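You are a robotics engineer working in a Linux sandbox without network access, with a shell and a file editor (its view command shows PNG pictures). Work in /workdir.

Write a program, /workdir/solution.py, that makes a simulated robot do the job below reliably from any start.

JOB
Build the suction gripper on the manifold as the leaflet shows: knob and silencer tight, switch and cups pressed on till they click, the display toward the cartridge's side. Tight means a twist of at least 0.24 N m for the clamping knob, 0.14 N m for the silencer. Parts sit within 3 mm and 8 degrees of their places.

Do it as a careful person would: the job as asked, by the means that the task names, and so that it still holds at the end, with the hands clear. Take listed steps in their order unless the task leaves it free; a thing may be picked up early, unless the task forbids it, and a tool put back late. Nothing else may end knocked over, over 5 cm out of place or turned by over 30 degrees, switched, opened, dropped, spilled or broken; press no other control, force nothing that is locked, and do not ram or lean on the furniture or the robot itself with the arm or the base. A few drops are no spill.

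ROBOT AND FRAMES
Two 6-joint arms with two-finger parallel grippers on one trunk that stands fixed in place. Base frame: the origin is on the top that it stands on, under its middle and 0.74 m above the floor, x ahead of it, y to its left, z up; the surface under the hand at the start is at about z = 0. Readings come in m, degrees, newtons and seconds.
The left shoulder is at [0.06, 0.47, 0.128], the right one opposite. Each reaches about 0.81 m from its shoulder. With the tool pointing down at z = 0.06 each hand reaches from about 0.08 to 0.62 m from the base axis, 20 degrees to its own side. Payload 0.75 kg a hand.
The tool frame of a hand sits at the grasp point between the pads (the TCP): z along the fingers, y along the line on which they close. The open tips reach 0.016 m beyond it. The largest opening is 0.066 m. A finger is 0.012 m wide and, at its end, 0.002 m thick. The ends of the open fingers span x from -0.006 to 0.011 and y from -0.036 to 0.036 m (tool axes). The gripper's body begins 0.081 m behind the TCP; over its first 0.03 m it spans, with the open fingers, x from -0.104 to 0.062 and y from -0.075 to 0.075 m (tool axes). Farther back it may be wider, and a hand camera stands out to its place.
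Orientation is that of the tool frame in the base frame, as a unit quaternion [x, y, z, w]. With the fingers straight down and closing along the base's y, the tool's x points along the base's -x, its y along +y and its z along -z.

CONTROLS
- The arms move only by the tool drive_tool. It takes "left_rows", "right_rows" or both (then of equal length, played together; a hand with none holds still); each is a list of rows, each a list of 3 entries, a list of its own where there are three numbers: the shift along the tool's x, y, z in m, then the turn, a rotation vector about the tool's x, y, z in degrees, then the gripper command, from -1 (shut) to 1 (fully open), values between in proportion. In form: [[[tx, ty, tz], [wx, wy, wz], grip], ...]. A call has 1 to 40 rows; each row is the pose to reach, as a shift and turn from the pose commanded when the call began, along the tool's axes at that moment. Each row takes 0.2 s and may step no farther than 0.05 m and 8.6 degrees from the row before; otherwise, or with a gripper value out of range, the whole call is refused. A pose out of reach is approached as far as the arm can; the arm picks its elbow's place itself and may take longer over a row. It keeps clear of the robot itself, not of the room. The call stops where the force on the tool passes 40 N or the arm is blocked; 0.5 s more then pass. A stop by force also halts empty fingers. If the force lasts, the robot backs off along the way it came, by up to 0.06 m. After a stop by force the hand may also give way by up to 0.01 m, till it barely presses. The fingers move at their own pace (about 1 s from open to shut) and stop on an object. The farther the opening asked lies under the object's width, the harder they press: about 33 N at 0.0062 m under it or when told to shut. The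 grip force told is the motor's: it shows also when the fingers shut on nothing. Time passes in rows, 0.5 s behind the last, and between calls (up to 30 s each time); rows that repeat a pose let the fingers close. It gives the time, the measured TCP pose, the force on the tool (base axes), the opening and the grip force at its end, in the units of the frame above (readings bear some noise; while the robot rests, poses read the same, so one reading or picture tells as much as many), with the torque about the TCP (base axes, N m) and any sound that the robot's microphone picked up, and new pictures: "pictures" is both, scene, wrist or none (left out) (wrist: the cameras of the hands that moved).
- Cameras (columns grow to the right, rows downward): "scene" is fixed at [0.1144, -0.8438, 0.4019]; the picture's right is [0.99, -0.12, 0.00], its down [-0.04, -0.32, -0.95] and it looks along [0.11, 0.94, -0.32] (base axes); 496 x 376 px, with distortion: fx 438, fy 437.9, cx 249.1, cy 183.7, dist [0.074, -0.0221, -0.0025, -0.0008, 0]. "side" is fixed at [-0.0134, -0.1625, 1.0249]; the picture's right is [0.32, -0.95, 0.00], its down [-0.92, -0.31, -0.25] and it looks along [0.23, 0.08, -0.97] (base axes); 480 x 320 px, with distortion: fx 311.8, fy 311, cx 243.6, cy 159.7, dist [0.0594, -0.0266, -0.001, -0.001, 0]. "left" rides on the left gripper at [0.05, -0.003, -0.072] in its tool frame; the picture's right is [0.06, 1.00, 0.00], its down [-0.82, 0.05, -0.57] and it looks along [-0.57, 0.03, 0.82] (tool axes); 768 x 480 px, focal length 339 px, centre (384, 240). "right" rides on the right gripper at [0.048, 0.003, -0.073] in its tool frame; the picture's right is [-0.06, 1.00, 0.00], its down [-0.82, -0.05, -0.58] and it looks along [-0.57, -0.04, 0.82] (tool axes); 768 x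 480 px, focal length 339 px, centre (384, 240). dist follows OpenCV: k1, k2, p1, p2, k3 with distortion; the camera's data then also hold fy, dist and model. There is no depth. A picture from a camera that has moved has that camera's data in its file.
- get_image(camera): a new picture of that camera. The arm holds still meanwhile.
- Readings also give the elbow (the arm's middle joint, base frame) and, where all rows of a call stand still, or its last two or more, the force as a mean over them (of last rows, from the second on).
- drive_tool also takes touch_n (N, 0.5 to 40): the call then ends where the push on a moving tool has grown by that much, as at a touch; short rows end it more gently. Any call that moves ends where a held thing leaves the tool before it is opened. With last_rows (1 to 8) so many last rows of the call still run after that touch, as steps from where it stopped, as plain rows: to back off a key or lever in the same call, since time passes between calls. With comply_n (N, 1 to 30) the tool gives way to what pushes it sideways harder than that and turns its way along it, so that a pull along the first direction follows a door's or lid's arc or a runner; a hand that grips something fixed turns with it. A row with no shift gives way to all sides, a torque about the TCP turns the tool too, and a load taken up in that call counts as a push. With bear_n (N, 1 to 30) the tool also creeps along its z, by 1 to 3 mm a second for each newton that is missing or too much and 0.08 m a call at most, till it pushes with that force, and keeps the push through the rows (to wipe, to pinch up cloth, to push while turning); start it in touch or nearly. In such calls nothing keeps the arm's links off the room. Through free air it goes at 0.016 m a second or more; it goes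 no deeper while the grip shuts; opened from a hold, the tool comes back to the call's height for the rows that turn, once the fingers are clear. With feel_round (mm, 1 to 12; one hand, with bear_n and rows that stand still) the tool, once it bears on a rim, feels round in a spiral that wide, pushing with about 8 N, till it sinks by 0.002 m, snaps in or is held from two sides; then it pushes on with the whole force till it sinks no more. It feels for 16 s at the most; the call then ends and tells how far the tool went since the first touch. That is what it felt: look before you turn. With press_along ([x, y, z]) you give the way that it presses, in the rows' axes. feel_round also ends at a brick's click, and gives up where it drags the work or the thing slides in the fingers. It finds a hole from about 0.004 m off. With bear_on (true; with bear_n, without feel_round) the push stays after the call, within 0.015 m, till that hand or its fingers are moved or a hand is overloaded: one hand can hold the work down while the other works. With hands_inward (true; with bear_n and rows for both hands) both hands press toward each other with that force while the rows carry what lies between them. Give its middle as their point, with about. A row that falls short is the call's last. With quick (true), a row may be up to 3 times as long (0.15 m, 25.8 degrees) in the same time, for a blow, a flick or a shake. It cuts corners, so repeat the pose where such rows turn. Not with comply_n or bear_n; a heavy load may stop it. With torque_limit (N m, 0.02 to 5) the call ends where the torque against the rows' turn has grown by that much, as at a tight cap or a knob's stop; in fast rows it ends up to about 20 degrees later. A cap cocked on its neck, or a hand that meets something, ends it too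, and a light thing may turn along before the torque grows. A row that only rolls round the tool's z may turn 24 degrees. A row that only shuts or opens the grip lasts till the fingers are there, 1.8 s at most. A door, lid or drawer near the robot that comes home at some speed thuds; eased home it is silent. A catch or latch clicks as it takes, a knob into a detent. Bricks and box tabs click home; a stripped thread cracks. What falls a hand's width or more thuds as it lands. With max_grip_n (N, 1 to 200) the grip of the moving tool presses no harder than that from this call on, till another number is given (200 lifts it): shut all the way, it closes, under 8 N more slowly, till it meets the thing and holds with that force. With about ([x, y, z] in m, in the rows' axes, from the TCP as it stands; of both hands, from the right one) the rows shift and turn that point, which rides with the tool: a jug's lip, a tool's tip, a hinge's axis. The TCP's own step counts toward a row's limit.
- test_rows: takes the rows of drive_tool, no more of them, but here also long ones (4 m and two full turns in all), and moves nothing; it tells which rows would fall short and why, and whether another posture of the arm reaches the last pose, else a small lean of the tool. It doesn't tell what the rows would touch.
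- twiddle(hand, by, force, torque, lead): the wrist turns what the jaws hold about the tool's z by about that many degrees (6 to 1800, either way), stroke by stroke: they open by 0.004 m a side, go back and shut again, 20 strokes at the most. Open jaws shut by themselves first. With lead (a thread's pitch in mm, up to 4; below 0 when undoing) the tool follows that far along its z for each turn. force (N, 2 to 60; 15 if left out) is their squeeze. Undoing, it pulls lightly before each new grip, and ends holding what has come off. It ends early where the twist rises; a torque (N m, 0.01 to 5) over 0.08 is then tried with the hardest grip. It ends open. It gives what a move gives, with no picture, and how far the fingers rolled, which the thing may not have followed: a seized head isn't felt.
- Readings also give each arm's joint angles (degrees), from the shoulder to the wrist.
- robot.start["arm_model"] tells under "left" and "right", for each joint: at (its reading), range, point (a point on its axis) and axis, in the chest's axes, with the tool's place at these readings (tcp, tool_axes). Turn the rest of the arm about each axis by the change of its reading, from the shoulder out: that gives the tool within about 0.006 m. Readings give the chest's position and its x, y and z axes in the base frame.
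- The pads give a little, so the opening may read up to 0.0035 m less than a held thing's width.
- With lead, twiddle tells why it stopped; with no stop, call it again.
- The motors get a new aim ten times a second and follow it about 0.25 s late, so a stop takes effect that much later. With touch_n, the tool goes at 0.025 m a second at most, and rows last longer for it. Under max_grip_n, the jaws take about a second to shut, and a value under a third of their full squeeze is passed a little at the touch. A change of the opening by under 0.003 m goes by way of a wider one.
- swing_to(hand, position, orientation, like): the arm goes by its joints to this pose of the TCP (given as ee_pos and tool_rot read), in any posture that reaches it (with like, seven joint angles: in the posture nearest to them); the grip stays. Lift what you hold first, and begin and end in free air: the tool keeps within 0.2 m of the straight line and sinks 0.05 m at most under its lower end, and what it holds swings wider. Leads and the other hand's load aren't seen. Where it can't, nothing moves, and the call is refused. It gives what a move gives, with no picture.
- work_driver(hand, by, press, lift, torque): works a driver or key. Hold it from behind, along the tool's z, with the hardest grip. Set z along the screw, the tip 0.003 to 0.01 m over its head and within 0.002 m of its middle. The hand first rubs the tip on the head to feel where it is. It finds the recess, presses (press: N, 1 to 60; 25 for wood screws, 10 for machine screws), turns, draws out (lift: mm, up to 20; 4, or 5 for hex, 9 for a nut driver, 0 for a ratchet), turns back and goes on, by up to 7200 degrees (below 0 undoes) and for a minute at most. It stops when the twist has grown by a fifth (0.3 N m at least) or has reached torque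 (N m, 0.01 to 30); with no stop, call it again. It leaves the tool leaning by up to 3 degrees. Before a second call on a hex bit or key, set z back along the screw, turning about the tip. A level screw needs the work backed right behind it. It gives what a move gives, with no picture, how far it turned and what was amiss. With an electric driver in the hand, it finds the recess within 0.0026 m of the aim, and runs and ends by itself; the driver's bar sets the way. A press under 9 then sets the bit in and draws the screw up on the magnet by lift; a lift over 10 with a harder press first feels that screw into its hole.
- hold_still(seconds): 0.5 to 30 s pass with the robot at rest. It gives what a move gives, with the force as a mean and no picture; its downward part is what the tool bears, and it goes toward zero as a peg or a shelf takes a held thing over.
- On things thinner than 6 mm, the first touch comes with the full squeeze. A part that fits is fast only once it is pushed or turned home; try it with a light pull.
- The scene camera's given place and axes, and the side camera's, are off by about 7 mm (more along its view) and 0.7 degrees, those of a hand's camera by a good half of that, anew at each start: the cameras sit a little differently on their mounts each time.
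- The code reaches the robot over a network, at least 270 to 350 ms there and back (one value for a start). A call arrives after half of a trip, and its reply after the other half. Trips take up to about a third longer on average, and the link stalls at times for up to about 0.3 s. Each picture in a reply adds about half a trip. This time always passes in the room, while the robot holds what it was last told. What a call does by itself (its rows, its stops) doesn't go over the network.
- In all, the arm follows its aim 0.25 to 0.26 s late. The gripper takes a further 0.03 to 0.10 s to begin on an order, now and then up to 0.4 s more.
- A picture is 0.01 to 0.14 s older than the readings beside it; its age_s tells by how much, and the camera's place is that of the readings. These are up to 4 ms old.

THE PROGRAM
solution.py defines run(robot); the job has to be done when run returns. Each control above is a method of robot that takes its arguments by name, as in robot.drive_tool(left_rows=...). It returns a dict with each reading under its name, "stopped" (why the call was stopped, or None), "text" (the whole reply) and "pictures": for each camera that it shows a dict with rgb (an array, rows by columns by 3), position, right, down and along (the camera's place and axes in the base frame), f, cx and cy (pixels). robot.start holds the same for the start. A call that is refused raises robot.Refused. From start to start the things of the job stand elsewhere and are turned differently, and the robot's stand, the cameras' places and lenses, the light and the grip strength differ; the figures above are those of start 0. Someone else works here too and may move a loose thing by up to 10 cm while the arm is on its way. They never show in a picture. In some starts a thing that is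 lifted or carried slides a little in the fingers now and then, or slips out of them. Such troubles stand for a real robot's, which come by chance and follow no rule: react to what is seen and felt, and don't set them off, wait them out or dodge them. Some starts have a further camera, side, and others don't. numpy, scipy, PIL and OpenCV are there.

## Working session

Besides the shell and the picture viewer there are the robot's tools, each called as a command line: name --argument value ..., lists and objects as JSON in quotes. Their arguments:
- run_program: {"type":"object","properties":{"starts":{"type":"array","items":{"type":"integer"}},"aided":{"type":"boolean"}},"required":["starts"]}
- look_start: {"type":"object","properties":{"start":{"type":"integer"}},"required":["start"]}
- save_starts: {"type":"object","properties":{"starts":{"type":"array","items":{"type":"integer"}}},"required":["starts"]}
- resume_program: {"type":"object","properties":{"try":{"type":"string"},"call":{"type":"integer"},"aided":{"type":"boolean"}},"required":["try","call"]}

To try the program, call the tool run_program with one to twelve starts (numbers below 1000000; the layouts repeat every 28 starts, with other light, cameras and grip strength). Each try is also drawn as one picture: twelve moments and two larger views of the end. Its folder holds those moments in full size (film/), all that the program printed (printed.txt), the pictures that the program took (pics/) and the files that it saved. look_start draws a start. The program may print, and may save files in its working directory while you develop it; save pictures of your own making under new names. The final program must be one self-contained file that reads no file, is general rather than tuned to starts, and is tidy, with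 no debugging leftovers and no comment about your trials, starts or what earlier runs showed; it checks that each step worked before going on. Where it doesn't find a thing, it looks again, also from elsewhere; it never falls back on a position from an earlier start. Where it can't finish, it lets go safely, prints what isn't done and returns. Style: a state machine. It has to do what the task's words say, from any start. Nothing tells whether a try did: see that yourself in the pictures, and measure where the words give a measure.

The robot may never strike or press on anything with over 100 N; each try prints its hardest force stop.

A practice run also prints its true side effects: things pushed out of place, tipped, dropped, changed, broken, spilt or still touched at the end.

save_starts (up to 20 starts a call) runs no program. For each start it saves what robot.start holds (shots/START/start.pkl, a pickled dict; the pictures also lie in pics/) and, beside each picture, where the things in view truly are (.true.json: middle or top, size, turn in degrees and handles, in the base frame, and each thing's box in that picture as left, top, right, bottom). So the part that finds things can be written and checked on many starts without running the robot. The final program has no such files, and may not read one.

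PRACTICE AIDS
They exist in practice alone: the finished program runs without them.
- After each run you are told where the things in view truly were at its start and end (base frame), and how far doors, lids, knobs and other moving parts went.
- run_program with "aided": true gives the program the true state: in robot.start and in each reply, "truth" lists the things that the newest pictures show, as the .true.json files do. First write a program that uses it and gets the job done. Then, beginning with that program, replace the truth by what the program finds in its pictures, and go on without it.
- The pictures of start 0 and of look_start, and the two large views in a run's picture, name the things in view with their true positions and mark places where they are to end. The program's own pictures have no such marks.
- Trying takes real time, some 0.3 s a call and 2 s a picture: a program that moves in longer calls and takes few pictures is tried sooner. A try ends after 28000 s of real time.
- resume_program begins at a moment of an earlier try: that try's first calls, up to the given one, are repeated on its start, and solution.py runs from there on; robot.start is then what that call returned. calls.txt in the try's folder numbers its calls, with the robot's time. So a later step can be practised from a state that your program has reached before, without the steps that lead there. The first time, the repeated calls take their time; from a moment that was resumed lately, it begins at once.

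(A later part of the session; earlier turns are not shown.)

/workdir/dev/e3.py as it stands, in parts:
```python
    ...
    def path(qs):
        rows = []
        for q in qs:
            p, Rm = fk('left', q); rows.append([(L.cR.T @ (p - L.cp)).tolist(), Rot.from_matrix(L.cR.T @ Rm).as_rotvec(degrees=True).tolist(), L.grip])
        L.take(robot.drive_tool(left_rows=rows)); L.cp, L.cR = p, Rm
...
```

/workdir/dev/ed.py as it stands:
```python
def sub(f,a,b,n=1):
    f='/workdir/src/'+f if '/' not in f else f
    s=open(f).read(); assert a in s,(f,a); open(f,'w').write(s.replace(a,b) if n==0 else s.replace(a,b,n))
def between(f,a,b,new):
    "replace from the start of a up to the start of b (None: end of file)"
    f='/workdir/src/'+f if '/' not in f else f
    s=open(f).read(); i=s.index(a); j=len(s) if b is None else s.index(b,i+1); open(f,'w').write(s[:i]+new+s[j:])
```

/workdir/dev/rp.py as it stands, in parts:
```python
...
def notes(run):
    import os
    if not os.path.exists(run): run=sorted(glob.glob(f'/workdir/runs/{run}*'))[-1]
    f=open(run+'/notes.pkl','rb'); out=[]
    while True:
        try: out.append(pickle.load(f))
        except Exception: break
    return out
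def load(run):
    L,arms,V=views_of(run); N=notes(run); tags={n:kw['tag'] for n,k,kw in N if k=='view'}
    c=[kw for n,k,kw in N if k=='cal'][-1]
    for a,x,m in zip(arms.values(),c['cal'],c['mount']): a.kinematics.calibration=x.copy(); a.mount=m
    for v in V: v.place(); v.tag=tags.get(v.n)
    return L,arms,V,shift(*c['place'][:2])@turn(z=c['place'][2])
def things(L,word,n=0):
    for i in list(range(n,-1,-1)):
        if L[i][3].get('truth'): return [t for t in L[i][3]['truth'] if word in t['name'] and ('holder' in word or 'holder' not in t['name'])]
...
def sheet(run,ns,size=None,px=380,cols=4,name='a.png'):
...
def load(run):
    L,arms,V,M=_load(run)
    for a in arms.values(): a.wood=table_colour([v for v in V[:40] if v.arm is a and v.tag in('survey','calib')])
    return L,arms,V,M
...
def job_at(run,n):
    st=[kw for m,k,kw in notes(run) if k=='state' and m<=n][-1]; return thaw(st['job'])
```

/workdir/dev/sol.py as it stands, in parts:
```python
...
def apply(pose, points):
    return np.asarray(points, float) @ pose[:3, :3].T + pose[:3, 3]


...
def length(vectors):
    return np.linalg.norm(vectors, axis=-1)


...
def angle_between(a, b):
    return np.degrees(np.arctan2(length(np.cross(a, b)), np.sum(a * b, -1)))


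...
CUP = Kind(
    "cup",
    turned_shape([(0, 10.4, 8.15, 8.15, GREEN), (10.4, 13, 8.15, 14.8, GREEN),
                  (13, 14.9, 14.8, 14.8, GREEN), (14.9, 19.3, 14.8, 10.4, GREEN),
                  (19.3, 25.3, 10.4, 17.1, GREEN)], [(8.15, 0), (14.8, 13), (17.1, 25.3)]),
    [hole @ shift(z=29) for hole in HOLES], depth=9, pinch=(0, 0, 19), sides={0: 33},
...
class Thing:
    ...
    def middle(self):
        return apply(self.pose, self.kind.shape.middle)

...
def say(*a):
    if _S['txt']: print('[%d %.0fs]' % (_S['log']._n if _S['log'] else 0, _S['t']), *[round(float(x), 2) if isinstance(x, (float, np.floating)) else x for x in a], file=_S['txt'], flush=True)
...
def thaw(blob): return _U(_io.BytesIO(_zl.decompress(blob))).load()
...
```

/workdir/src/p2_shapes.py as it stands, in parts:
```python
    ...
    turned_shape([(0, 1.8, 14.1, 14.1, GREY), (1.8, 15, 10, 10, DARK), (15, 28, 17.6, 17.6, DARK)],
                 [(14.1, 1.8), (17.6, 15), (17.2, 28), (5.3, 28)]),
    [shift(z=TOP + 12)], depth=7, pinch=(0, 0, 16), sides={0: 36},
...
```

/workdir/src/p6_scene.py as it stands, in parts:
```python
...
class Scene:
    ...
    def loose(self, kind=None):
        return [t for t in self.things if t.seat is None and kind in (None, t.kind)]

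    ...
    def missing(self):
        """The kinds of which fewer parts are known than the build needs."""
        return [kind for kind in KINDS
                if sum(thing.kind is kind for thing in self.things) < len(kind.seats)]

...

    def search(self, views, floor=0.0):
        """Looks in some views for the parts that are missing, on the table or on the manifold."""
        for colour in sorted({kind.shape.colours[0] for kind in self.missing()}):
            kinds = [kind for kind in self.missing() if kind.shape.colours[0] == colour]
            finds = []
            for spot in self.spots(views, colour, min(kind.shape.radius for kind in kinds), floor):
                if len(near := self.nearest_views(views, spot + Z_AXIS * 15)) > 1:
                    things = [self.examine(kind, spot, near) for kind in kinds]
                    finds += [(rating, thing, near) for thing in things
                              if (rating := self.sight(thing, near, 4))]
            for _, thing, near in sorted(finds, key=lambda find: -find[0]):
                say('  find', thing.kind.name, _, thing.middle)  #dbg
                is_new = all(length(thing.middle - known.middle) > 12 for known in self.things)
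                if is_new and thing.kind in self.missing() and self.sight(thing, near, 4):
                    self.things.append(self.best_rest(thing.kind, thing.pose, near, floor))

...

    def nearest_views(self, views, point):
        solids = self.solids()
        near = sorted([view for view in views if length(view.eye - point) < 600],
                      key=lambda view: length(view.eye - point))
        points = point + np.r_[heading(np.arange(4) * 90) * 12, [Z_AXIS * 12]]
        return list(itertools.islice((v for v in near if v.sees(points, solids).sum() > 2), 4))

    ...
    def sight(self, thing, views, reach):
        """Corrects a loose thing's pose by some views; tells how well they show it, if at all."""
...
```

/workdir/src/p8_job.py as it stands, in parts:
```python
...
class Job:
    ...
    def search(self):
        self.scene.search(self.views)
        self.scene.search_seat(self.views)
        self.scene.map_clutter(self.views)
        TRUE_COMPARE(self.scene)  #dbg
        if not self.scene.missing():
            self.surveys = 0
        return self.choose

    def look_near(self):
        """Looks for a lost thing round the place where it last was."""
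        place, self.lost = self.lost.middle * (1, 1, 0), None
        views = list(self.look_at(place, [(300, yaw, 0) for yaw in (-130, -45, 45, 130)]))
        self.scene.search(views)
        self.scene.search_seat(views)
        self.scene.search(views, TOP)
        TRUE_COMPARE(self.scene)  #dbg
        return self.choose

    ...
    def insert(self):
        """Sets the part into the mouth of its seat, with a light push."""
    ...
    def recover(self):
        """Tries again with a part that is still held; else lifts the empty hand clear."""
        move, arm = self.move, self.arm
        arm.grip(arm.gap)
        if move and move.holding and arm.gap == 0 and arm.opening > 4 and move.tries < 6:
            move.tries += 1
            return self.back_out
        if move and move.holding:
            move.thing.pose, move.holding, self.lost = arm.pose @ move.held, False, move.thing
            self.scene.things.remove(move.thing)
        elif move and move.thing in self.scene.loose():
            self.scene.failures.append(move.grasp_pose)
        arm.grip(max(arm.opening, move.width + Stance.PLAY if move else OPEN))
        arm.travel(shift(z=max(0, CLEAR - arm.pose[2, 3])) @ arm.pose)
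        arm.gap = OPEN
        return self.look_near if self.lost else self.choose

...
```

run_program --starts '[72,73,74,75,76,77,78,79]' --aided true

```text
start 72: the program ran to its end; ended at 1679 s after 843 calls; force stops 0; side effects: none; picture: runs/041_start72/film.png
truly, at the start (base frame, m): ejector cartridge middle [0.244, 0.251, 0.01], turned -144.0 degrees; cross plate middle [0.45, 0.185, 0.006], turned 87.0 degrees; spring plunger middle [0.267, -0.391, 0.025], turned 90.0 degrees; spring plunger middle [0.153, -0.125, 0.025], turned -48.0 degrees; spring plunger middle [0.538, 0.001, 0.025], turned -159.0 degrees; spring plunger middle [0.223, -0.148, 0.025], turned -75.0 degrees; clamping knob middle [0.168, -0.241, 0.014], turned 74.0 degrees; silencer middle [0.204, -0.004, 0.033], turned 137.0 degrees; vacuum switch middle [0.249, -0.062, 0.022], turned -109.0 degrees; suction cup middle [0.517, -0.151, 0.013], turned 104.0 degrees; suction cup middle [0.225, -0.347, 0.013], turned 102.0 degrees; suction cup middle [0.381, -0.493, 0.013], turned 84.0 degrees; suction cup middle [0.302, -0.2, 0.013], turned 102.0 degrees; fittings holder middle [0.29, 0.135, 0.012], turned -90.0 degrees; plunger holder middle [0.39, -0.34, 0.008], turned -90.0 degrees; leaflet middle [0.682, -0.11, 0.133], turned -93.0 degrees
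truly, at the end (base frame, m): ejector cartridge middle [0.41, -0.1, 0.039], turned -90.0 degrees; cross plate middle [0.43, -0.1, 0.064], turned -135.0 degrees; spring plunger middle [0.478, -0.148, 0.082], turned 106.0 degrees; spring plunger middle [0.382, -0.052, 0.082], turned -77.0 degrees; spring plunger middle [0.382, -0.148, 0.082], turned -173.0 degrees; spring plunger middle [0.478, -0.051, 0.082], turned -89.0 degrees; clamping knob middle [0.43, -0.1, 0.084], turned 46.0 degrees; silencer middle [0.43, -0.153, 0.083], turned 107.0 degrees; vacuum switch middle [0.43, -0.047, 0.071], turned -89.0 degrees; suction cup middle [0.478, -0.051, 0.112], turned 150.0 degrees; suction cup middle [0.478, -0.148, 0.112], turned 163.0 degrees; suction cup middle [0.382, -0.052, 0.112], turned -30.0 degrees; suction cup middle [0.382, -0.148, 0.112], turned -19.0 degrees; plunger holder middle [0.39, -0.34, 0.008], turned -90.0 degrees; fittings holder middle [0.29, 0.135, 0.012], turned -90.0 degrees
Setback: test drop of the cup.
Setback: test drop of the cup.
Setback: test drop of the cup.
Setback: test drop of the cup.

start 73: the program ran to its end; ended at 888 s after 376 calls; force stops 0; side effects: none; picture: runs/041_start73/film.png
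truly, at the start (base frame, m): ejector cartridge middle [0.395, 0.213, 0.022], turned -117.0 degrees; cross plate middle [0.421, 0.214, 0.006], turned 92.0 degrees; spring plunger middle [0.399, -0.126, 0.025], turned 115.0 degrees; spring plunger middle [0.48, 0.088, 0.025], turned -5.0 degrees; spring plunger middle [0.261, -0.013, 0.025], turned 171.0 degrees; spring plunger middle [0.233, -0.322, 0.025], turned 101.0 degrees; clamping knob middle [0.411, -0.391, 0.014], turned 41.0 degrees; silencer middle [0.309, 0.075, 0.033], turned 166.0 degrees; vacuum switch middle [0.246, 0.123, 0.022], turned 170.0 degrees; suction cup middle [0.482, -0.097, 0.013], turned -17.0 degrees; suction cup middle [0.217, -0.095, 0.013], turned 176.0 degrees; suction cup middle [0.113, 0.0, 0.013], turned -160.0 degrees; suction cup middle [0.228, -0.25, 0.013], turned 78.0 degrees; plunger holder middle [0.34, -0.24, 0.008], turned -90.0 degrees; fittings holder middle [0.24, 0.235, 0.012], turned -90.0 degrees; leaflet middle [0.643, -0.004, 0.133], turned -94.0 degrees
truly, at the end (base frame, m): ejector cartridge middle [0.36, 0.0, 0.039], turned -90.0 degrees; cross plate middle [0.38, 0.0, 0.064], turned -45.0 degrees; spring plunger middle [0.399, -0.126, 0.025], turned 115.0 degrees; spring plunger middle [0.48, 0.088, 0.025], turned -5.0 degrees; spring plunger middle [0.179, 0.009, 0.025], turned -174.0 degrees; spring plunger middle [0.233, -0.322, 0.025], turned 101.0 degrees; clamping knob middle [0.386, -0.218, 0.014], turned -22.0 degrees; silencer middle [0.168, 0.07, 0.033], turned 151.0 degrees; vacuum switch middle [0.246, 0.123, 0.022], turned 170.0 degrees; suction cup middle [0.482, -0.097, 0.013], turned -17.0 degrees; suction cup middle [0.217, -0.095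, 0.013], turned 176.0 degrees; suction cup middle [0.113, 0.0, 0.013], turned -160.0 degrees; suction cup middle [0.228, -0.25, 0.013], turned 78.0 degrees; plunger holder middle [0.34, -0.24, 0.008], turned -90.0 degrees; fittings holder middle [0.24, 0.235, 0.012], turned -90.0 degrees
Setback: test drop of the cross plate.
Setback: test drop of the knob.
Setback: the knob is not where it was.
Setback: the knob is not where it was.
Setback: the knob is not where it was.
Setback: the knob is not where it was.
Setback: the knob is not where it was.
Setback: the knob is not where it was.
Not done: knob 1 of 1 is not mounted.
Not done: silencer 1 of 1 is not mounted.
Not done: switch 1 of 1 is not mounted.
Not done: plunger 1 of 4 is not mounted.
Not done: plunger 2 of 4 is not mounted.
Not done: plunger 3 of 4 is not mounted.
Not done: plunger 4 of 4 is not mounted.
Not done: cup 1 of 4 is not mounted.
Not done: cup 2 of 4 is not mounted.
Not done: cup 3 of 4 is not mounted.
Not done: cup 4 of 4 is not mounted.

start 74: the program ran to its end; ended at 1186 s after 537 calls; force stops 0; side effects: suction silencer on the floor; picture: runs/041_start74/film.png
truly, at the start (base frame, m): ejector cartridge middle [0.339, 0.352, 0.015], turned -103.0 degrees; cross plate middle [0.382, 0.402, 0.006], turned 91.0 degrees; spring plunger middle [0.259, -0.065, 0.025], turned -109.0 degrees; spring plunger middle [0.461, 0.014, 0.025], turned -24.0 degrees; spring plunger middle [0.397, -0.102, 0.025], turned -8.0 degrees; spring plunger middle [0.332, 0.043, 0.025], turned 167.0 degrees; clamping knob middle [0.454, 0.15, 0.014], turned -102.0 degrees; silencer middle [0.126, 0.227, 0.033], turned -144.0 degrees; vacuum switch middle [0.403, 0.249, 0.022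], turned 159.0 degrees; suction cup middle [0.23, 0.261, 0.013], turned 140.0 degrees; suction cup middle [0.127, -0.116, 0.013], turned -145.0 degrees; suction cup middle [0.223, -0.305, 0.013], turned 130.0 degrees; suction cup middle [0.222, -0.015, 0.013], turned 5.0 degrees; fittings holder middle [0.24, 0.385, 0.012], turned -90.0 degrees; leaflet middle [0.608, 0.228, 0.133], turned -95.0 degrees; plunger holder middle [0.34, -0.09, 0.008], turned -90.0 degrees
truly, at the end (base frame, m): ejector cartridge middle [0.36, 0.15, 0.039], turned 90.0 degrees; cross plate middle [0.38, 0.15, 0.064], turned 45.0 degrees; spring plunger middle [0.259, -0.065, 0.025], turned -109.0 degrees; spring plunger middle [0.461, 0.014, 0.025], turned -24.0 degrees; spring plunger middle [0.397, -0.102, 0.025], turned -8.0 degrees; spring plunger middle [0.332, 0.043, 0.025], turned 167.0 degrees; clamping knob middle [0.38, 0.15, 0.084], turned 3.0 degrees; silencer middle [0.015, -0.217, -0.727], turned -121.0 degrees; vacuum switch middle [0.452, 0.257, 0.012], turned -41.0 degrees; suction cup middle [0.23, 0.261, 0.013], turned 140.0 degrees; suction cup middle [0.127, -0.116, 0.013], turned -145.0 degrees; suction cup middle [0.223, -0.305, 0.013], turned 130.0 degrees; suction cup middle [0.222, -0.015, 0.013], turned 5.0 degrees; fittings holder middle [0.24, 0.385, 0.012], turned -90.0 degrees; leaflet middle [0.608, 0.228, 0.133], turned -95.0 degrees; plunger holder middle [0.34, -0.09, 0.008], turned -90.0 degrees
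Setback: test drop of the cartridge.
Setback: test drop of the cross plate.
Setback: test drop of the silencer.
Not done: silencer 1 of 1 is not mounted.
Not done: switch 1 of 1 is not mounted.
Not done: plunger 1 of 4 is not mounted.
Not done: plunger 2 of 4 is not mounted.
Not done: plunger 3 of 4 is not mounted.
Not done: plunger 4 of 4 is not mounted.
Not done: cup 1 of 4 is not mounted.
Not done: cup 2 of 4 is not mounted.
Not done: cup 3 of 4 is not mounted.
Not done: cup 4 of 4 is not mounted.

start 75: the program ran to its end; ended at 1736 s after 911 calls; force stops 4, the hardest at 57 N; side effects: none; picture: runs/041_start75/film.png
truly, at the start (base frame, m): ejector cartridge middle [0.217, 0.275, 0.024], turned -53.0 degrees; cross plate middle [0.4, 0.257, 0.006], turned -74.0 degrees; spring plunger middle [0.449, -0.341, 0.025], turned -180.0 degrees; spring plunger middle [0.286, -0.03, 0.025], turned 138.0 degrees; spring plunger middle [0.412, -0.273, 0.008], turned -89.0 degrees; spring plunger middle [0.524, 0.047, 0.008], turned 34.0 degrees; clamping knob middle [0.344, -0.049, 0.014], turned 157.0 degrees; silencer middle [0.467, 0.12, 0.012], turned 104.0 degrees; vacuum switch middle [0.28, 0.42, 0.022], turned 137.0 degrees; suction cup middle [0.449, -0.013, 0.013], turned 104.0 degrees; suction cup middle [0.27, 0.058, 0.013], turned 129.0 degrees; suction cup middle [0.252, -0.194, 0.013], turned -168.0 degrees; suction cup middle [0.2, -0.257, 0.013], turned 155.0 degrees; plunger holder middle [0.355, -0.197, 0.008], turned -95.0 degrees; fittings holder middle [0.231, 0.285, 0.012], turned -89.0 degrees; leaflet middle [0.639, 0.12, 0.133], turned -89.0 degrees
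truly, at the end (base frame, m): ejector cartridge middle [0.36, 0.05, 0.039], turned -90.0 degrees; cross plate middle [0.38, 0.05, 0.064], turned 46.0 degrees; spring plunger middle [0.429, 0.003, 0.082], turned -180.0 degrees; spring plunger middle [0.427, 0.099, 0.082], turned 95.0 degrees; spring plunger middle [0.331, 0.097, 0.082], turned -109.0 degrees; spring plunger middle [0.317, 0.057, 0.008], turned 3.0 degrees; clamping knob middle [0.38, 0.05, 0.084], turned 157.0 degrees; silencer middle [0.38, -0.003, 0.083], turned 43.0 degrees; vacuum switch middle [0.38, 0.103, 0.071], turned -90.0 degrees; suction cup middle [0.175, 0.085, 0.013], turned -180.0 degrees; suction cup middle [0.146, 0.171, 0.013], turned 115.0 degrees; suction cup middle [0.252, -0.194, 0.013], turned -168.0 degrees; suction cup middle [0.2, -0.257, 0.013], turned 155.0 degrees; fittings holder middle [0.232, 0.284, 0.012], turned -89.0 degrees; plunger holder middle [0.355, -0.197, 0.008], turned -95.0 degrees
Setback: test drop of the cartridge.
Setback: test drop of the cross plate.
Setback: test drop of the silencer.
Setback: the left arm fell short of a pose.
Setback: test drop of the plunger.
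Setback: stopped in row 5 (left hand): the force on the tool passed its limit at 40 N (the readings are from after the stop); the commanded pose is now the measured one.
Setback: stopped in row 4 (left hand): the force on the tool passed its limit at 40 N (the readings are from after the stop); the commanded pose is now the measured one.
Setback: stopped in row 5 (left hand): the force on the tool passed its limit at 56 N (the readings are from after the stop); the commanded pose is now the measured one.
Setback: the fingers did not close well on the plunger.
Setback: the fingers did not close well on the plunger.
Setback: stopped in row 4 (left hand): the force on the tool passed its limit at 57 N (the readings are from after the stop); the commanded pose is now the measured one.
Not done: plunger 4 of 4 is not mounted.
Not done: cup 1 of 4 is not mounted.
Not done: cup 2 of 4 is not mounted.
Not done: cup 3 of 4 is not mounted.
Not done: cup 4 of 4 is not mounted.

start 76: the program ran to its end; ended at 2054 s after 1063 calls; force stops 0; side effects: none; picture: runs/041_start76/film.png
truly, at the start (base frame, m): ejector cartridge middle [0.191, 0.32, 0.01], turned 170.0 degrees; cross plate middle [0.416, 0.292, 0.006], turned 166.0 degrees; spring plunger middle [0.503, -0.131, 0.025], turned 160.0 degrees; spring plunger middle [0.446, -0.201, 0.025], turned 96.0 degrees; spring plunger middle [0.316, 0.026, 0.025], turned -93.0 degrees; spring plunger middle [0.36, -0.4, 0.025], turned 141.0 degrees; clamping knob middle [0.272, -0.239, 0.014], turned 173.0 degrees; silencer middle [0.304, -0.091, 0.033], turned 70.0 degrees; vacuum switch middle [0.409, 0.159, 0.022], turned -164.0 degrees; suction cup middle [0.299, -0.018, 0.013], turned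 3.0 degrees; suction cup middle [0.371, -0.112, 0.013], turned -104.0 degrees; suction cup middle [0.224, -0.385, 0.013], turned -24.0 degrees; suction cup middle [0.606, -0.219, 0.013], turned -77.0 degrees; plunger holder middle [0.39, -0.24, 0.008], turned -90.0 degrees; fittings holder middle [0.253, 0.236, 0.012], turned -89.0 degrees; leaflet middle [0.669, 0.046, 0.133], turned -93.0 degrees
truly, at the end (base frame, m): ejector cartridge middle [0.41, 0.0, 0.039], turned -90.0 degrees; cross plate middle [0.43, 0.0, 0.064], turned 137.0 degrees; spring plunger middle [0.38, 0.047, 0.082], turned -168.0 degrees; spring plunger middle [0.384, -0.05, 0.082], turned 98.0 degrees; spring plunger middle [0.476, 0.05, 0.082], turned -78.0 degrees; spring plunger middle [0.48, -0.046, 0.082], turned 142.0 degrees; clamping knob middle [0.43, 0.0, 0.084], turned 0.0 degrees; silencer middle [0.43, -0.053, 0.083], turned 136.0 degrees; vacuum switch middle [0.43, 0.053, 0.071], turned -90.0 degrees; suction cup middle [0.476, 0.05, 0.112], turned 52.0 degrees; suction cup middle [0.48, -0.046, 0.112], turned -112.0 degrees; suction cup middle [0.384, -0.05, 0.112], turned 56.0 degrees; suction cup middle [0.38, 0.047, 0.112], turned -45.0 degrees; plunger holder middle [0.39, -0.24, 0.008], turned -90.0 degrees; fittings holder middle [0.253, 0.236, 0.012], turned -89.0 degrees
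Setback: test drop of the cartridge.
Setback: the silencer is not where it was.
Setback: test drop of the silencer.
Setback: test drop of the cup.
Setback: test drop of the cup.

start 77: the program ran to its end; ended at 1156 s after 533 calls; force stops 0; side effects: none; picture: runs/041_start77/film.png
truly, at the start (base frame, m): ejector cartridge middle [0.421, 0.279, 0.01], turned 120.0 degrees; cross plate middle [0.5, 0.343, 0.006], turned 8.0 degrees; spring plunger middle [0.368, 0.189, 0.025], turned 88.0 degrees; spring plunger middle [0.278, -0.262, 0.025], turned 85.0 degrees; spring plunger middle [0.488, 0.126, 0.025], turned -42.0 degrees; spring plunger middle [0.343, 0.12, 0.025], turned -55.0 degrees; clamping knob middle [0.26, 0.202, 0.014], turned 72.0 degrees; silencer middle [0.379, -0.016, 0.033], turned -22.0 degrees; vacuum switch middle [0.204, 0.181, 0.022], turned 49.0 degrees; suction cup middle [0.52, 0.005, 0.013], turned -153.0 degrees; suction cup middle [0.271, 0.075, 0.013], turned 119.0 degrees; suction cup middle [0.144, 0.003, 0.013], turned -110.0 degrees; suction cup middle [0.146, -0.124, 0.013], turned 31.0 degrees; plunger holder middle [0.39, -0.14, 0.008], turned -90.0 degrees; fittings holder middle [0.29, 0.335, 0.012], turned -90.0 degrees; leaflet middle [0.697, 0.01, 0.133], turned -85.0 degrees
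truly, at the end (base frame, m): ejector cartridge middle [0.41, 0.1, 0.039], turned -90.0 degrees; cross plate middle [0.43, 0.1, 0.064], turned -45.0 degrees; spring plunger middle [0.368, 0.189, 0.025], turned 88.0 degrees; spring plunger middle [0.278, -0.262, 0.025], turned 85.0 degrees; spring plunger middle [0.189, 0.257, 0.025], turned -101.0 degrees; spring plunger middle [0.225, -0.001, 0.025], turned -84.0 degrees; clamping knob middle [0.43, 0.1, 0.084], turned -6.0 degrees; silencer middle [0.516, 0.001, 0.012], turned -166.0 degrees; vacuum switch middle [0.204, 0.181, 0.022], turned 49.0 degrees; suction cup middle [0.542, 0.008, 0.013], turned -137.0 degrees; suction cup middle [0.133, 0.164, 0.013], turned 105.0 degrees; suction cup middle [0.144, 0.003, 0.013], turned -110.0 degrees; suction cup middle [0.146, -0.124, 0.013], turned 31.0 degrees; fittings holder middle [0.29, 0.335, 0.012], turned -90.0 degrees; plunger holder middle [0.39, -0.14, 0.008], turned -90.0 degrees
Setback: test drop of the silencer.
Not done: silencer 1 of 1 is not mounted.
Not done: switch 1 of 1 is not mounted.
Not done: plunger 1 of 4 is not mounted.
Not done: plunger 2 of 4 is not mounted.
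Not done: plunger 3 of 4 is not mounted.
Not done: plunger 4 of 4 is not mounted.
Not done: cup 1 of 4 is not mounted.
Not done: cup 2 of 4 is not mounted.
Not done: cup 3 of 4 is not mounted.
Not done: cup 4 of 4 is not mounted.

start 78: the program ran to its end; ended at 1751 s after 877 calls; force stops 0; side effects: none; picture: runs/041_start78/film.png
truly, at the start (base frame, m): ejector cartridge middle [0.326, -0.014, 0.01], turned -64.0 degrees; cross plate middle [0.346, 0.455, 0.006], turned 86.0 degrees; spring plunger middle [0.318, -0.259, 0.025], turned -172.0 degrees; spring plunger middle [0.096, -0.354, 0.025], turned 49.0 degrees; spring plunger middle [0.391, 0.101, 0.025], turned -114.0 degrees; spring plunger middle [0.403, 0.003, 0.025], turned -21.0 degrees; clamping knob middle [0.397, 0.219, 0.014], turned 134.0 degrees; silencer middle [0.31, 0.293, 0.033], turned 155.0 degrees; vacuum switch middle [0.189, 0.474, 0.022], turned -152.0 degrees; suction cup middle [0.094, 0.176, 0.013], turned 150.0 degrees; suction cup middle [0.228, -0.069, 0.013], turned -138.0 degrees; suction cup middle [0.177, 0.166, 0.013], turned 24.0 degrees; suction cup middle [0.104, -0.098, 0.013], turned -37.0 degrees; leaflet middle [0.578, 0.033, 0.133], turned -80.0 degrees; fittings holder middle [0.19, 0.335, 0.012], turned -90.0 degrees; plunger holder middle [0.29, -0.14, 0.008], turned -90.0 degrees
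truly, at the end (base frame, m): ejector cartridge middle [0.31, 0.1, 0.039], turned -90.0 degrees; cross plate middle [0.33, 0.1, 0.064], turned 45.0 degrees; spring plunger middle [0.378, 0.052, 0.082], turned 175.0 degrees; spring plunger middle [0.282, 0.052, 0.082], turned 80.0 degrees; spring plunger middle [0.379, 0.148, 0.082], turned -159.0 degrees; spring plunger middle [0.282, 0.148, 0.082], turned 148.0 degrees; clamping knob middle [0.33, 0.1, 0.084], turned 136.0 degrees; silencer middle [0.33, 0.047, 0.083], turned 140.0 degrees; vacuum switch middle [0.33, 0.153, 0.071], turned -90.0 degrees; suction cup middle [0.282, 0.148, 0.112], turned 44.0 degrees; suction cup middle [0.282, 0.052, 0.112], turned 158.0 degrees; suction cup middle [0.379, 0.148, 0.112], turned 55.0 degrees; suction cup middle [0.378, 0.052, 0.112], turned 68.0 degrees; fittings holder middle [0.19, 0.335, 0.012], turned -90.0 degrees; plunger holder middle [0.29, -0.14, 0.008], turned -90.0 degrees
Setback: the switch slipped out of the fingers.
Setback: test drop of the plunger.
Setback: test drop of the plunger.
Setback: stopped in row 8 (left hand): the held thing left the tool; the commanded pose is now the measured one.
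Setback: test drop of the cup.
Setback: test drop of the cup.

start 79: the program ran to its end; ended at 2216 s after 1074 calls; force stops 0; side effects: none; picture: runs/041_start79/film.png
truly, at the start (base frame, m): ejector cartridge middle [0.261, 0.229, 0.01], turned -20.0 degrees; cross plate middle [0.299, 0.367, 0.006], turned 92.0 degrees; spring plunger middle [0.172, -0.304, 0.025], turned 89.0 degrees; spring plunger middle [0.269, -0.058, 0.025], turned -28.0 degrees; spring plunger middle [0.116, -0.021, 0.025], turned -65.0 degrees; spring plunger middle [0.327, -0.219, 0.025], turned -165.0 degrees; clamping knob middle [0.187, 0.014, 0.014], turned 102.0 degrees; silencer middle [-0.037, 0.203, 0.033], turned -56.0 degrees; vacuum switch middle [0.158, 0.074, 0.022], turned -143.0 degrees; suction cup middle [0.154, -0.25, 0.013], turned -149.0 degrees; suction cup middle [0.077, -0.153, 0.013], turned -30.0 degrees; suction cup middle [0.384, -0.145, 0.013], turned -125.0 degrees; suction cup middle [0.166, -0.181, 0.013], turned -154.0 degrees; plunger holder middle [0.24, -0.19, 0.008], turned -90.0 degrees; leaflet middle [0.544, 0.15, 0.133], turned -95.0 degrees; fittings holder middle [0.14, 0.285, 0.012], turned -90.0 degrees
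truly, at the end (base frame, m): ejector cartridge middle [0.26, 0.05, 0.039], turned -90.0 degrees; cross plate middle [0.28, 0.05, 0.064], turned 45.0 degrees; spring plunger middle [0.232, 0.002, 0.082], turned -76.0 degrees; spring plunger middle [0.328, 0.002, 0.082], turned -58.0 degrees; spring plunger middle [0.232, 0.098, 0.082], turned -139.0 degrees; spring plunger middle [0.329, 0.098, 0.082], turned -119.0 degrees; clamping knob middle [0.28, 0.05, 0.084], turned 89.0 degrees; silencer middle [0.28, -0.003, 0.083], turned -26.0 degrees; vacuum switch middle [0.28, 0.103, 0.071], turned -90.0 degrees; suction cup middle [0.232, 0.098, 0.112], turned -62.0 degrees; suction cup middle [0.232, 0.002, 0.112], turned -20.0 degrees; suction cup middle [0.329, 0.098, 0.112], turned -110.0 degrees; suction cup middle [0.328, 0.002, 0.112], turned -180.0 degrees; fittings holder middle [0.14, 0.285, 0.012], turned -90.0 degrees; plunger holder middle [0.244, -0.188, 0.008], turned -92.0 degrees; leaflet middle [0.544, 0.15, 0.133], turned -95.0 degrees
Setback: test drop of the cartridge.
Setback: test drop of the switch.
Setback: test drop of the plunger.
Setback: the cup is not where it was.
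Setback: test drop of the cup.
Setback: test drop of the cup.
Setback: the cup is not where it was.
Setback: test drop of the cup.
Setback: test drop of the cup.
```

```bash
cd /workdir; grep -A22 "DROP knob" runs/041_start73/dbg.txt | cut -c1-260 | grep -v THINGS; grep -A16 "DROP sil" runs/041_start77/dbg.txt | cut -c1-200
```

```text
[244 532s] DROP knob [ 409.17 -312.71  190.64]
[244 532s] SETBACK test drop of the knob
[244 532s] STATE recover knob
[247 537s] STATE look_near knob
[255 558s]   find knob 1.26 [ 389.59 -212.6    13.43]
[255 558s] STATE choose knob
[255 558s] PLAN knob right seat None cost 19.4 [-135.     19.      1.78    1.1 ] from [ 389.6  -212.61   13.4 ] to [ 170.  -246.    17.6]
[255 558s] STATE reach knob
[259 572s] sight knob 0.41 0.63 100 [-1.14  0.    0.  ] [ 1.21 -0.44  2.19  0.03 -0.13 -0.  ]
[262 577s] sight knob 0.26 0.57 99 [-0.57  0.    0.  ] [ 2.01 -0.06  1.63 -0.14 -0.29 -0.  ]
[262 577s]   steer [1.85 0.65 1.94] [ 1. -1.  1. -1. -1.]
[263 578s]   steer [ 0.53 -0.62 -0.26] [ 1. -1. -1. -1. -1.]
[263 578s] STATE grasp knob
[265 582s] sight knob 0.25 0.48 103 [ 2.  -0.5  0. ] [-0.32  0.01 -0.69  0.04 -0.18 -0.  ]
[265 582s] SETBACK the knob is not where it was
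[265 582s] STATE recover knob
[268 587s] STATE look_near knob
[277 613s]   find knob 1.24 [ 389.49 -212.84   14.53]
[277 613s]   find knob 1.23 [ 389.49 -212.83   14.53]
[277 613s] STATE choose knob
[277 613s] PLAN knob right seat None cost 19.41 [-135.     19.      1.79    1.1 ] from [ 389.46 -212.88   13.26] to [ 170.  -246.    17.6]
[328 671s] DROP silencer [398.48  16.55 192.19]
[328 671s] SETBACK test drop of the silencer
[328 671s] STATE recover silencer
[331 675s] STATE look_near silencer
[339 696s]   find silencer 1.6 [510.7   -0.89  13.  ]
[339 696s] seat search silencer 0.15 593 -0.49
[339 696s] THINGS cup(520,4,14|0) cup(145,-125,14|0) cup(145,2,14|0) cup(134,163,14|0) swi(204,180,23|0) plu(368,190,25|0) plu(226,-2,25|0) plu(277,-262,25|0) plu(190,256,24|0) missing ['silencer']
[339 696s] STATE choose silencer
[339 696s] STATE survey None
[386 797s] STATE search None
[386 797s]   find silencer 1.69 [510.78  -0.93  12.94]
[386 797s] seat search silencer 0.24 538 -0.34
[386 797s] THINGS cup(520,4,14|0) cup(145,-125,14|0) cup(145,2,14|0) cup(134,163,14|0) swi(204,180,23|0) plu(368,190,25|0) plu(226,-2,25|0) plu(277,-262,25|0) plu(190,256,24|0) missing ['silencer']
[386 797s] STATE choose None
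[386 797s] STATE survey None
[434 917s] STATE search None
[434 917s]   find silencer 1.78 [510.89  -0.59  13.06]
```

```bash
cd /workdir/dev && python3 - <<'EOF'
from rp import *
run='041_start73'
L,arms,V,M=load(run); print(things(L,'knob',265), M[:3,3])
sheet(run,[259,262,265],size=(234,100,300,300),px=420,cols=3)
EOF
grep -E "sight knob|PLAN knob" ../runs/041_start73/dbg.txt | cut -c1-150 | tail -26
```

```text
[{'name': 'clamping knob', 'centre': [0.386, -0.218, 0.014], 'size': [0.036, 0.036, 0.028], 'yaw': -22.0, 'tilt': 180, 'foot_top_z': [0.0, 0.028]}] [380.39   5.15   0.  ]
[227 499s] PLAN knob right seat 0 cost 4.01 [ 0. 72.  0.  4.] from [ 416.68 -385.93   14.6 ] to [380.39   5.15  70.  ]
[232 511s] sight knob 0.88 0.86 105 [1.14 0.   0.  ] [-0.2   0.01  0.   -0.01  0.13  0.  ]
[235 516s] sight knob 0.93 0.7 113 [-0.57  0.    0.  ] [ 0.19 -0.15 -0.05  0.02 -0.11 -0.  ]
[237 519s] sight knob 0.94 0.65 117 [0. 0. 0.] [-0.42  0.03  0.73  0.03 -0.19 -0.  ]
[255 558s] PLAN knob right seat None cost 19.4 [-135.     19.      1.78    1.1 ] from [ 389.6  -212.61   13.4 ] to [ 170.  -246.    17.6]
[259 572s] sight knob 0.41 0.63 100 [-1.14  0.    0.  ] [ 1.21 -0.44  2.19  0.03 -0.13 -0.  ]
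[262 577s] sight knob 0.26 0.57 99 [-0.57  0.    0.  ] [ 2.01 -0.06  1.63 -0.14 -0.29 -0.  ]
[265 582s] sight knob 0.25 0.48 103 [ 2.  -0.5  0. ] [-0.32  0.01 -0.69  0.04 -0.18 -0.  ]
[277 613s] PLAN knob right seat None cost 19.41 [-135.     19.      1.79    1.1 ] from [ 389.46 -212.88   13.26] to [ 170.  -246.    17.6]
[281 631s] sight knob 0.39 0.59 99 [-1.14  0.    0.  ] [ 1.22  0.09  2.07  0.07 -0.13 -0.  ]
[284 636s] sight knob 0.28 0.48 99 [-0.57  0.    0.  ] [ 0.95 -0.29  0.91  0.07 -0.12 -0.  ]
[296 666s] PLAN knob right seat None cost 19.4 [-135.     19.      1.78    1.1 ] from [ 389.37 -212.88   12.98] to [ 170.  -246.    17.6]
[300 683s] sight knob 0.4 0.61 99 [-1.14  0.    0.  ] [ 1.31 -0.07  2.21  0.07 -0.13 -0.  ]
[303 688s] sight knob 0.26 0.5 99 [-0.57  0.    0.  ] [ 1.62 -0.16  1.44  0.04 -0.21 -0.  ]
[315 718s] PLAN knob right seat None cost 19.4 [-135.     19.      1.78    1.1 ] from [ 389.27 -212.84   13.28] to [ 170.  -246.    17.6]
[319 733s] sight knob 0.4 0.6 100 [-1.14  0.    0.  ] [ 1.4  -0.09  2.29  0.07 -0.11 -0.  ]
[322 738s] sight knob 0.26 0.54 99 [0. 0. 0.] [ 1.95 -0.37  1.89 -0.12 -0.21 -0.  ]
[334 768s] PLAN knob right seat None cost 19.41 [-135.     19.      1.79    1.1 ] from [ 389.41 -212.95   13.39] to [ 170.  -246.    17.6]
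[338 785s] sight knob 0.4 0.65 99 [-1.14  0.    0.  ] [ 1.2  -0.05  1.85  0.04 -0.17 -0.  ]
[341 790s] sight knob 0.27 0.5 100 [0. 0. 0.] [ 1.18 -0.02  0.98  0.15  0.02  0.  ]
[353 820s] PLAN knob right seat None cost 19.4 [-135.     19.      1.78    1.1 ] from [ 389.34 -212.92   13.08] to [ 170.  -246.    17.6]
[357 837s] sight knob 0.4 0.59 99 [-1.14  0.    0.  ] [ 1.36 -0.07  2.35  0.03 -0.13 -0.  ]
[360 842s] sight knob 0.26 0.59 99 [-0.57  0.    0.  ] [ 1.77 -0.19  1.56 -0.12 -0.28 -0.  ]
[362 845s] sight knob 0.26 0.49 104 [1. 0. 0.] [-0.6   0.03 -0.63  0.15 -0.42  0.  ]
```

View /workdir/v/a.png

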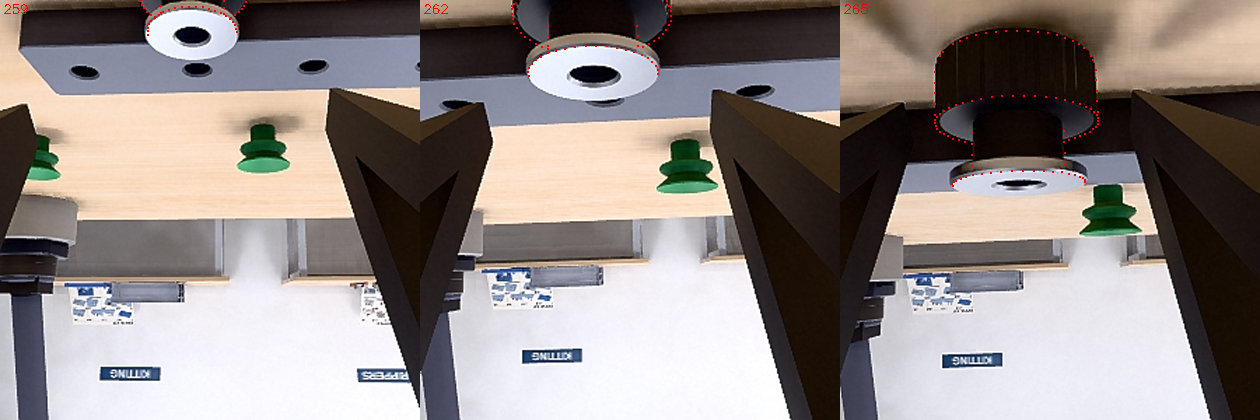

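```bash
cd /workdir && cat > /tmp/e.py <<'EOF'
import sys; sys.path.insert(0,'/workdir/dev')
from ed import *
sub('p2_shapes.py','[(14.1, 1.8), (17.6, 15), (17.2, 28), (5.3, 28)]','[(5.3, 0), (14.1, 1.8), (17.6, 15), (17.2, 28), (5.3, 28)]')
sub('p8_job.py','elif move and move.thing in self.scene.loose():','elif move and move.thing.seat is None:')
sub('p6_scene.py','''    def search(self, views, floor=0.0):''','''    def recheck(self, views):
        """Forgets the loose parts whose places some views show without them."""
        for thing in self.loose():
            near = self.nearest_views(views, thing.middle, thing)
            if len(near) > 2 and not self.sight(thing, near, 4):
                say('GONE', thing.kind.name, thing.middle)  #dbg
                self.things.remove(thing)

    def search(self, views, floor=0.0):''')
sub('p6_scene.py','''    def nearest_views(self, views, point):
        solids = self.solids()''','''    def nearest_views(self, views, point, *without):
        solids = self.solids(*without)''')
sub('p8_job.py','''        self.scene.search(self.views)
''','''        self.scene.recheck(self.views)
        self.scene.search(self.views)
''')
sub('p8_job.py','''        self.scene.search(views)
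''','''        self.scene.recheck(views)
        self.scene.search(views)
''')
EOF
python3 /tmp/e.py; python3 dev/build.py >/dev/null; cd dev; cat > t67.py <<'EOF'
import os; os.environ['OMP_NUM_THREADS']='1'; os.environ['OPENBLAS_NUM_THREADS']='1'
from rp import *
import sys,time,re
def one(run):
    cv2.setNumThreads(1); out=[]
    L,arms,V,M=load(run); N=notes(run)
    st=[(n,kw) for n,k,kw in N if k=='state']; cnt=0
    for (n,kw),(n2,kw2) in zip(st,st[1:]):
        if kw['name']=='look_near' and cnt<4:
            cnt+=1
            sc=thaw(kw['job']).scene; views=[v for v in V if n<v.n<=n2]; old={t:t.pose.copy() for t in sc.loose()}
            sc.recheck(views)
            for t,p in old.items():
                mid=apply(p,t.kind.shape.middle)
                if t not in sc.things:
                    tr=min((np.array(x['centre'])*1000 for x in things(L,t.kind.name,n2)),key=lambda c:length(c-mid),default=None)
                    out.append(f'{n} GONE {t.kind.name} {mid.round()} true {tr}')
                elif length(t.middle-mid)>3 or angle_between(t.pose[:3,2],p[:3,2])>4: out.append(f'{n} shifted {t.kind.name} {(t.middle-mid).round(1)} {angle_between(t.pose[:3,2],p[:3,2]):.0f}')
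            if run.endswith('77'): sc.search(views); out.append(str([k.name for k in sc.missing()]))
    return run,cnt,out
from multiprocessing import Pool
runs=[os.path.basename(r) for a in sys.argv[1:] for r in sorted(glob.glob(f'/workdir/runs/{a}_*'))]
for run,c,out in Pool(2).imap(one,runs): print(run,c,'\n   '.join(['']+out),flush=True)
EOF
time python3 t67.py 041
```

```text
041_start72 4 
041_start73 4 
041_start74 3 
   195 GONE switch [405. 244.  21.] true [449. 257.  12.]
041_start75 4 
041_start76 4 
   183 GONE silencer [297. -92.  33.] true [ 272. -150.   13.]
041_start77 1 
   ['silencer']
041_start78 4 
Still running in the background as job /tmp/bash_jobs.1000/9c793ed9c3f6 (pid 12650).
```

```bash
cd /workdir/dev; sleep 5; cat /tmp/bash_jobs.1000/9c793ed9c3f6/stdout | tail -3; free -m; ps aux | grep t67 | head -5; kill -- -$(cat /tmp/bash_jobs.1000/9c793ed9c3f6/pid); timeout 200 python3 - <<'EOF'
from rp import *
run='041_start77'
L,arms,V,M=load(run); sc=job_at(run,331).scene; views=[v for v in V if 331<v.n<=339]
t=min(sc.loose(CUP),key=lambda t:length(t.middle-(520,4,14))); near=sc.nearest_views(views,t.middle,t); print(len(views),len(near),sc.sight(t,near,4),t.middle)
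views=[v for v in V if 339<v.n<=386]; sc=job_at(run,339).scene; sc.recheck(views); sc.search(views); print([k.name for k in sc.missing()],[t.middle.round() for t in sc.loose(CUP)])
EOF
```

```text
041_start77 1 
   ['silencer']
041_start78 4 
               total        used        free      shared  buff/cache   available
Mem:            3984        3902          81          13          72          81
Swap:              0           0           0
agent    12685  0.9  0.0   4320   360 ?        S    13:00   0:00 grep t67
4 1 0 [514.72   2.82  13.84]
[] [array([ 139., -124.,   14.]), array([140.,   3.,  15.]), array([129., 165.,  14.]), array([537.,   6.,  13.])]
```

```bash
cd /workdir; grep -E "PLAN|SETBACK" runs/041_start75/dbg.txt | tail -13 | cut -c1-170; grep -h PLAN runs/04[01]_*/dbg.txt | awk '{for(i=1;i<=NF;i++) if($i=="cost" && $(i+1)>40) print}' | cut -c1-170
```

```text
[769 1489s] SETBACK test drop of the plunger
[781 1519s] PLAN plunger left seat 3 cost 81.58 [52.5  94.   76.46  5.12] from [307.61  52.25   7.91] to [328.43   0.47  58.  ]
[792 1545s] SETBACK stopped in row 5 (left hand): the force on the tool passed its limit at 40 N (the readings are from after the stop); the commanded pose is now the mea
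[797 1554s] PLAN plunger left seat 3 cost 89.12 [52.5  94.   84.    5.12] from [307.17  52.53   7.28] to [328.43   0.47  58.  ]
[806 1569s] SETBACK stopped in row 4 (left hand): the force on the tool passed its limit at 40 N (the readings are from after the stop); the commanded pose is now the mea
[811 1577s] PLAN plunger left seat 3 cost 88.78 [-52.5   53.    79.43   9.36] from [307.33  52.82   7.2 ] to [328.43   0.47  58.  ]
[821 1599s] SETBACK stopped in row 5 (left hand): the force on the tool passed its limit at 56 N (the readings are from after the stop); the commanded pose is now the mea
[826 1606s] PLAN plunger left seat None cost 92.31 [ 75.   104.    77.22   1.96] from [307.77  50.67   8.2 ] to [262.11 106.97   9.32]
[848 1641s] SETBACK the fingers did not close well on the plunger
[851 1646s] PLAN plunger left seat None cost 93.47 [ 82.5  107.    78.33   1.99] from [306.78  53.13   8.09] to [105.78 -90.     9.32]
[882 1686s] SETBACK the fingers did not close well on the plunger
[885 1694s] PLAN plunger left seat None cost 102.02 [-90.    38.    86.36   1.82] from [313.24  53.47   8.26] to [ 232.11 -110.97    9.32]
[905 1724s] SETBACK stopped in row 4 (left hand): the force on the tool passed its limit at 57 N (the readings are from after the stop); the commanded pose is now the mea
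[621 1226s] PLAN cup right seat None cost 53.53 [-97.5   33.    45.18   0.48] from [ 573.63 -136.97   12.45] to [ 225.53 -189.58    7.13]
[714 1414s] PLAN cup right seat None cost 60.06 [-127.5   169.     46.25    1.99] from [ 545.97 -107.86   13.67] to [ 226.32 -190.96   17.1 ]
[714 1386s] PLAN plunger left seat None cost 59.0 [112.5  118.    44.32   0.67] from [521.63  43.46   7.7 ] to [142.11 -69.03   9.32]
[781 1519s] PLAN plunger left seat 3 cost 81.58 [52.5  94.   76.46  5.12] from [307.61  52.25   7.91] to [328.43   0.47  58.  ]
[797 1554s] PLAN plunger left seat 3 cost 89.12 [52.5  94.   84.    5.12] from [307.17  52.53   7.28] to [328.43   0.47  58.  ]
[811 1577s] PLAN plunger left seat 3 cost 88.78 [-52.5   53.    79.43   9.36] from [307.33  52.82   7.2 ] to [328.43   0.47  58.  ]
[826 1606s] PLAN plunger left seat None cost 92.31 [ 75.   104.    77.22   1.96] from [307.77  50.67   8.2 ] to [262.11 106.97   9.32]
[851 1646s] PLAN plunger left seat None cost 93.47 [ 82.5  107.    78.33   1.99] from [306.78  53.13   8.09] to [105.78 -90.     9.32]
[885 1694s] PLAN plunger left seat None cost 102.02 [-90.    38.    86.36   1.82] from [313.24  53.47   8.26] to [ 232.11 -110.97    9.32]
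[979 2021s] PLAN cup right seat 3 cost 41.96 [-7.5  70.   40.89  1.07] from [ 166.05 -380.1    15.67] to [229.01   1.53  99.  ]
```

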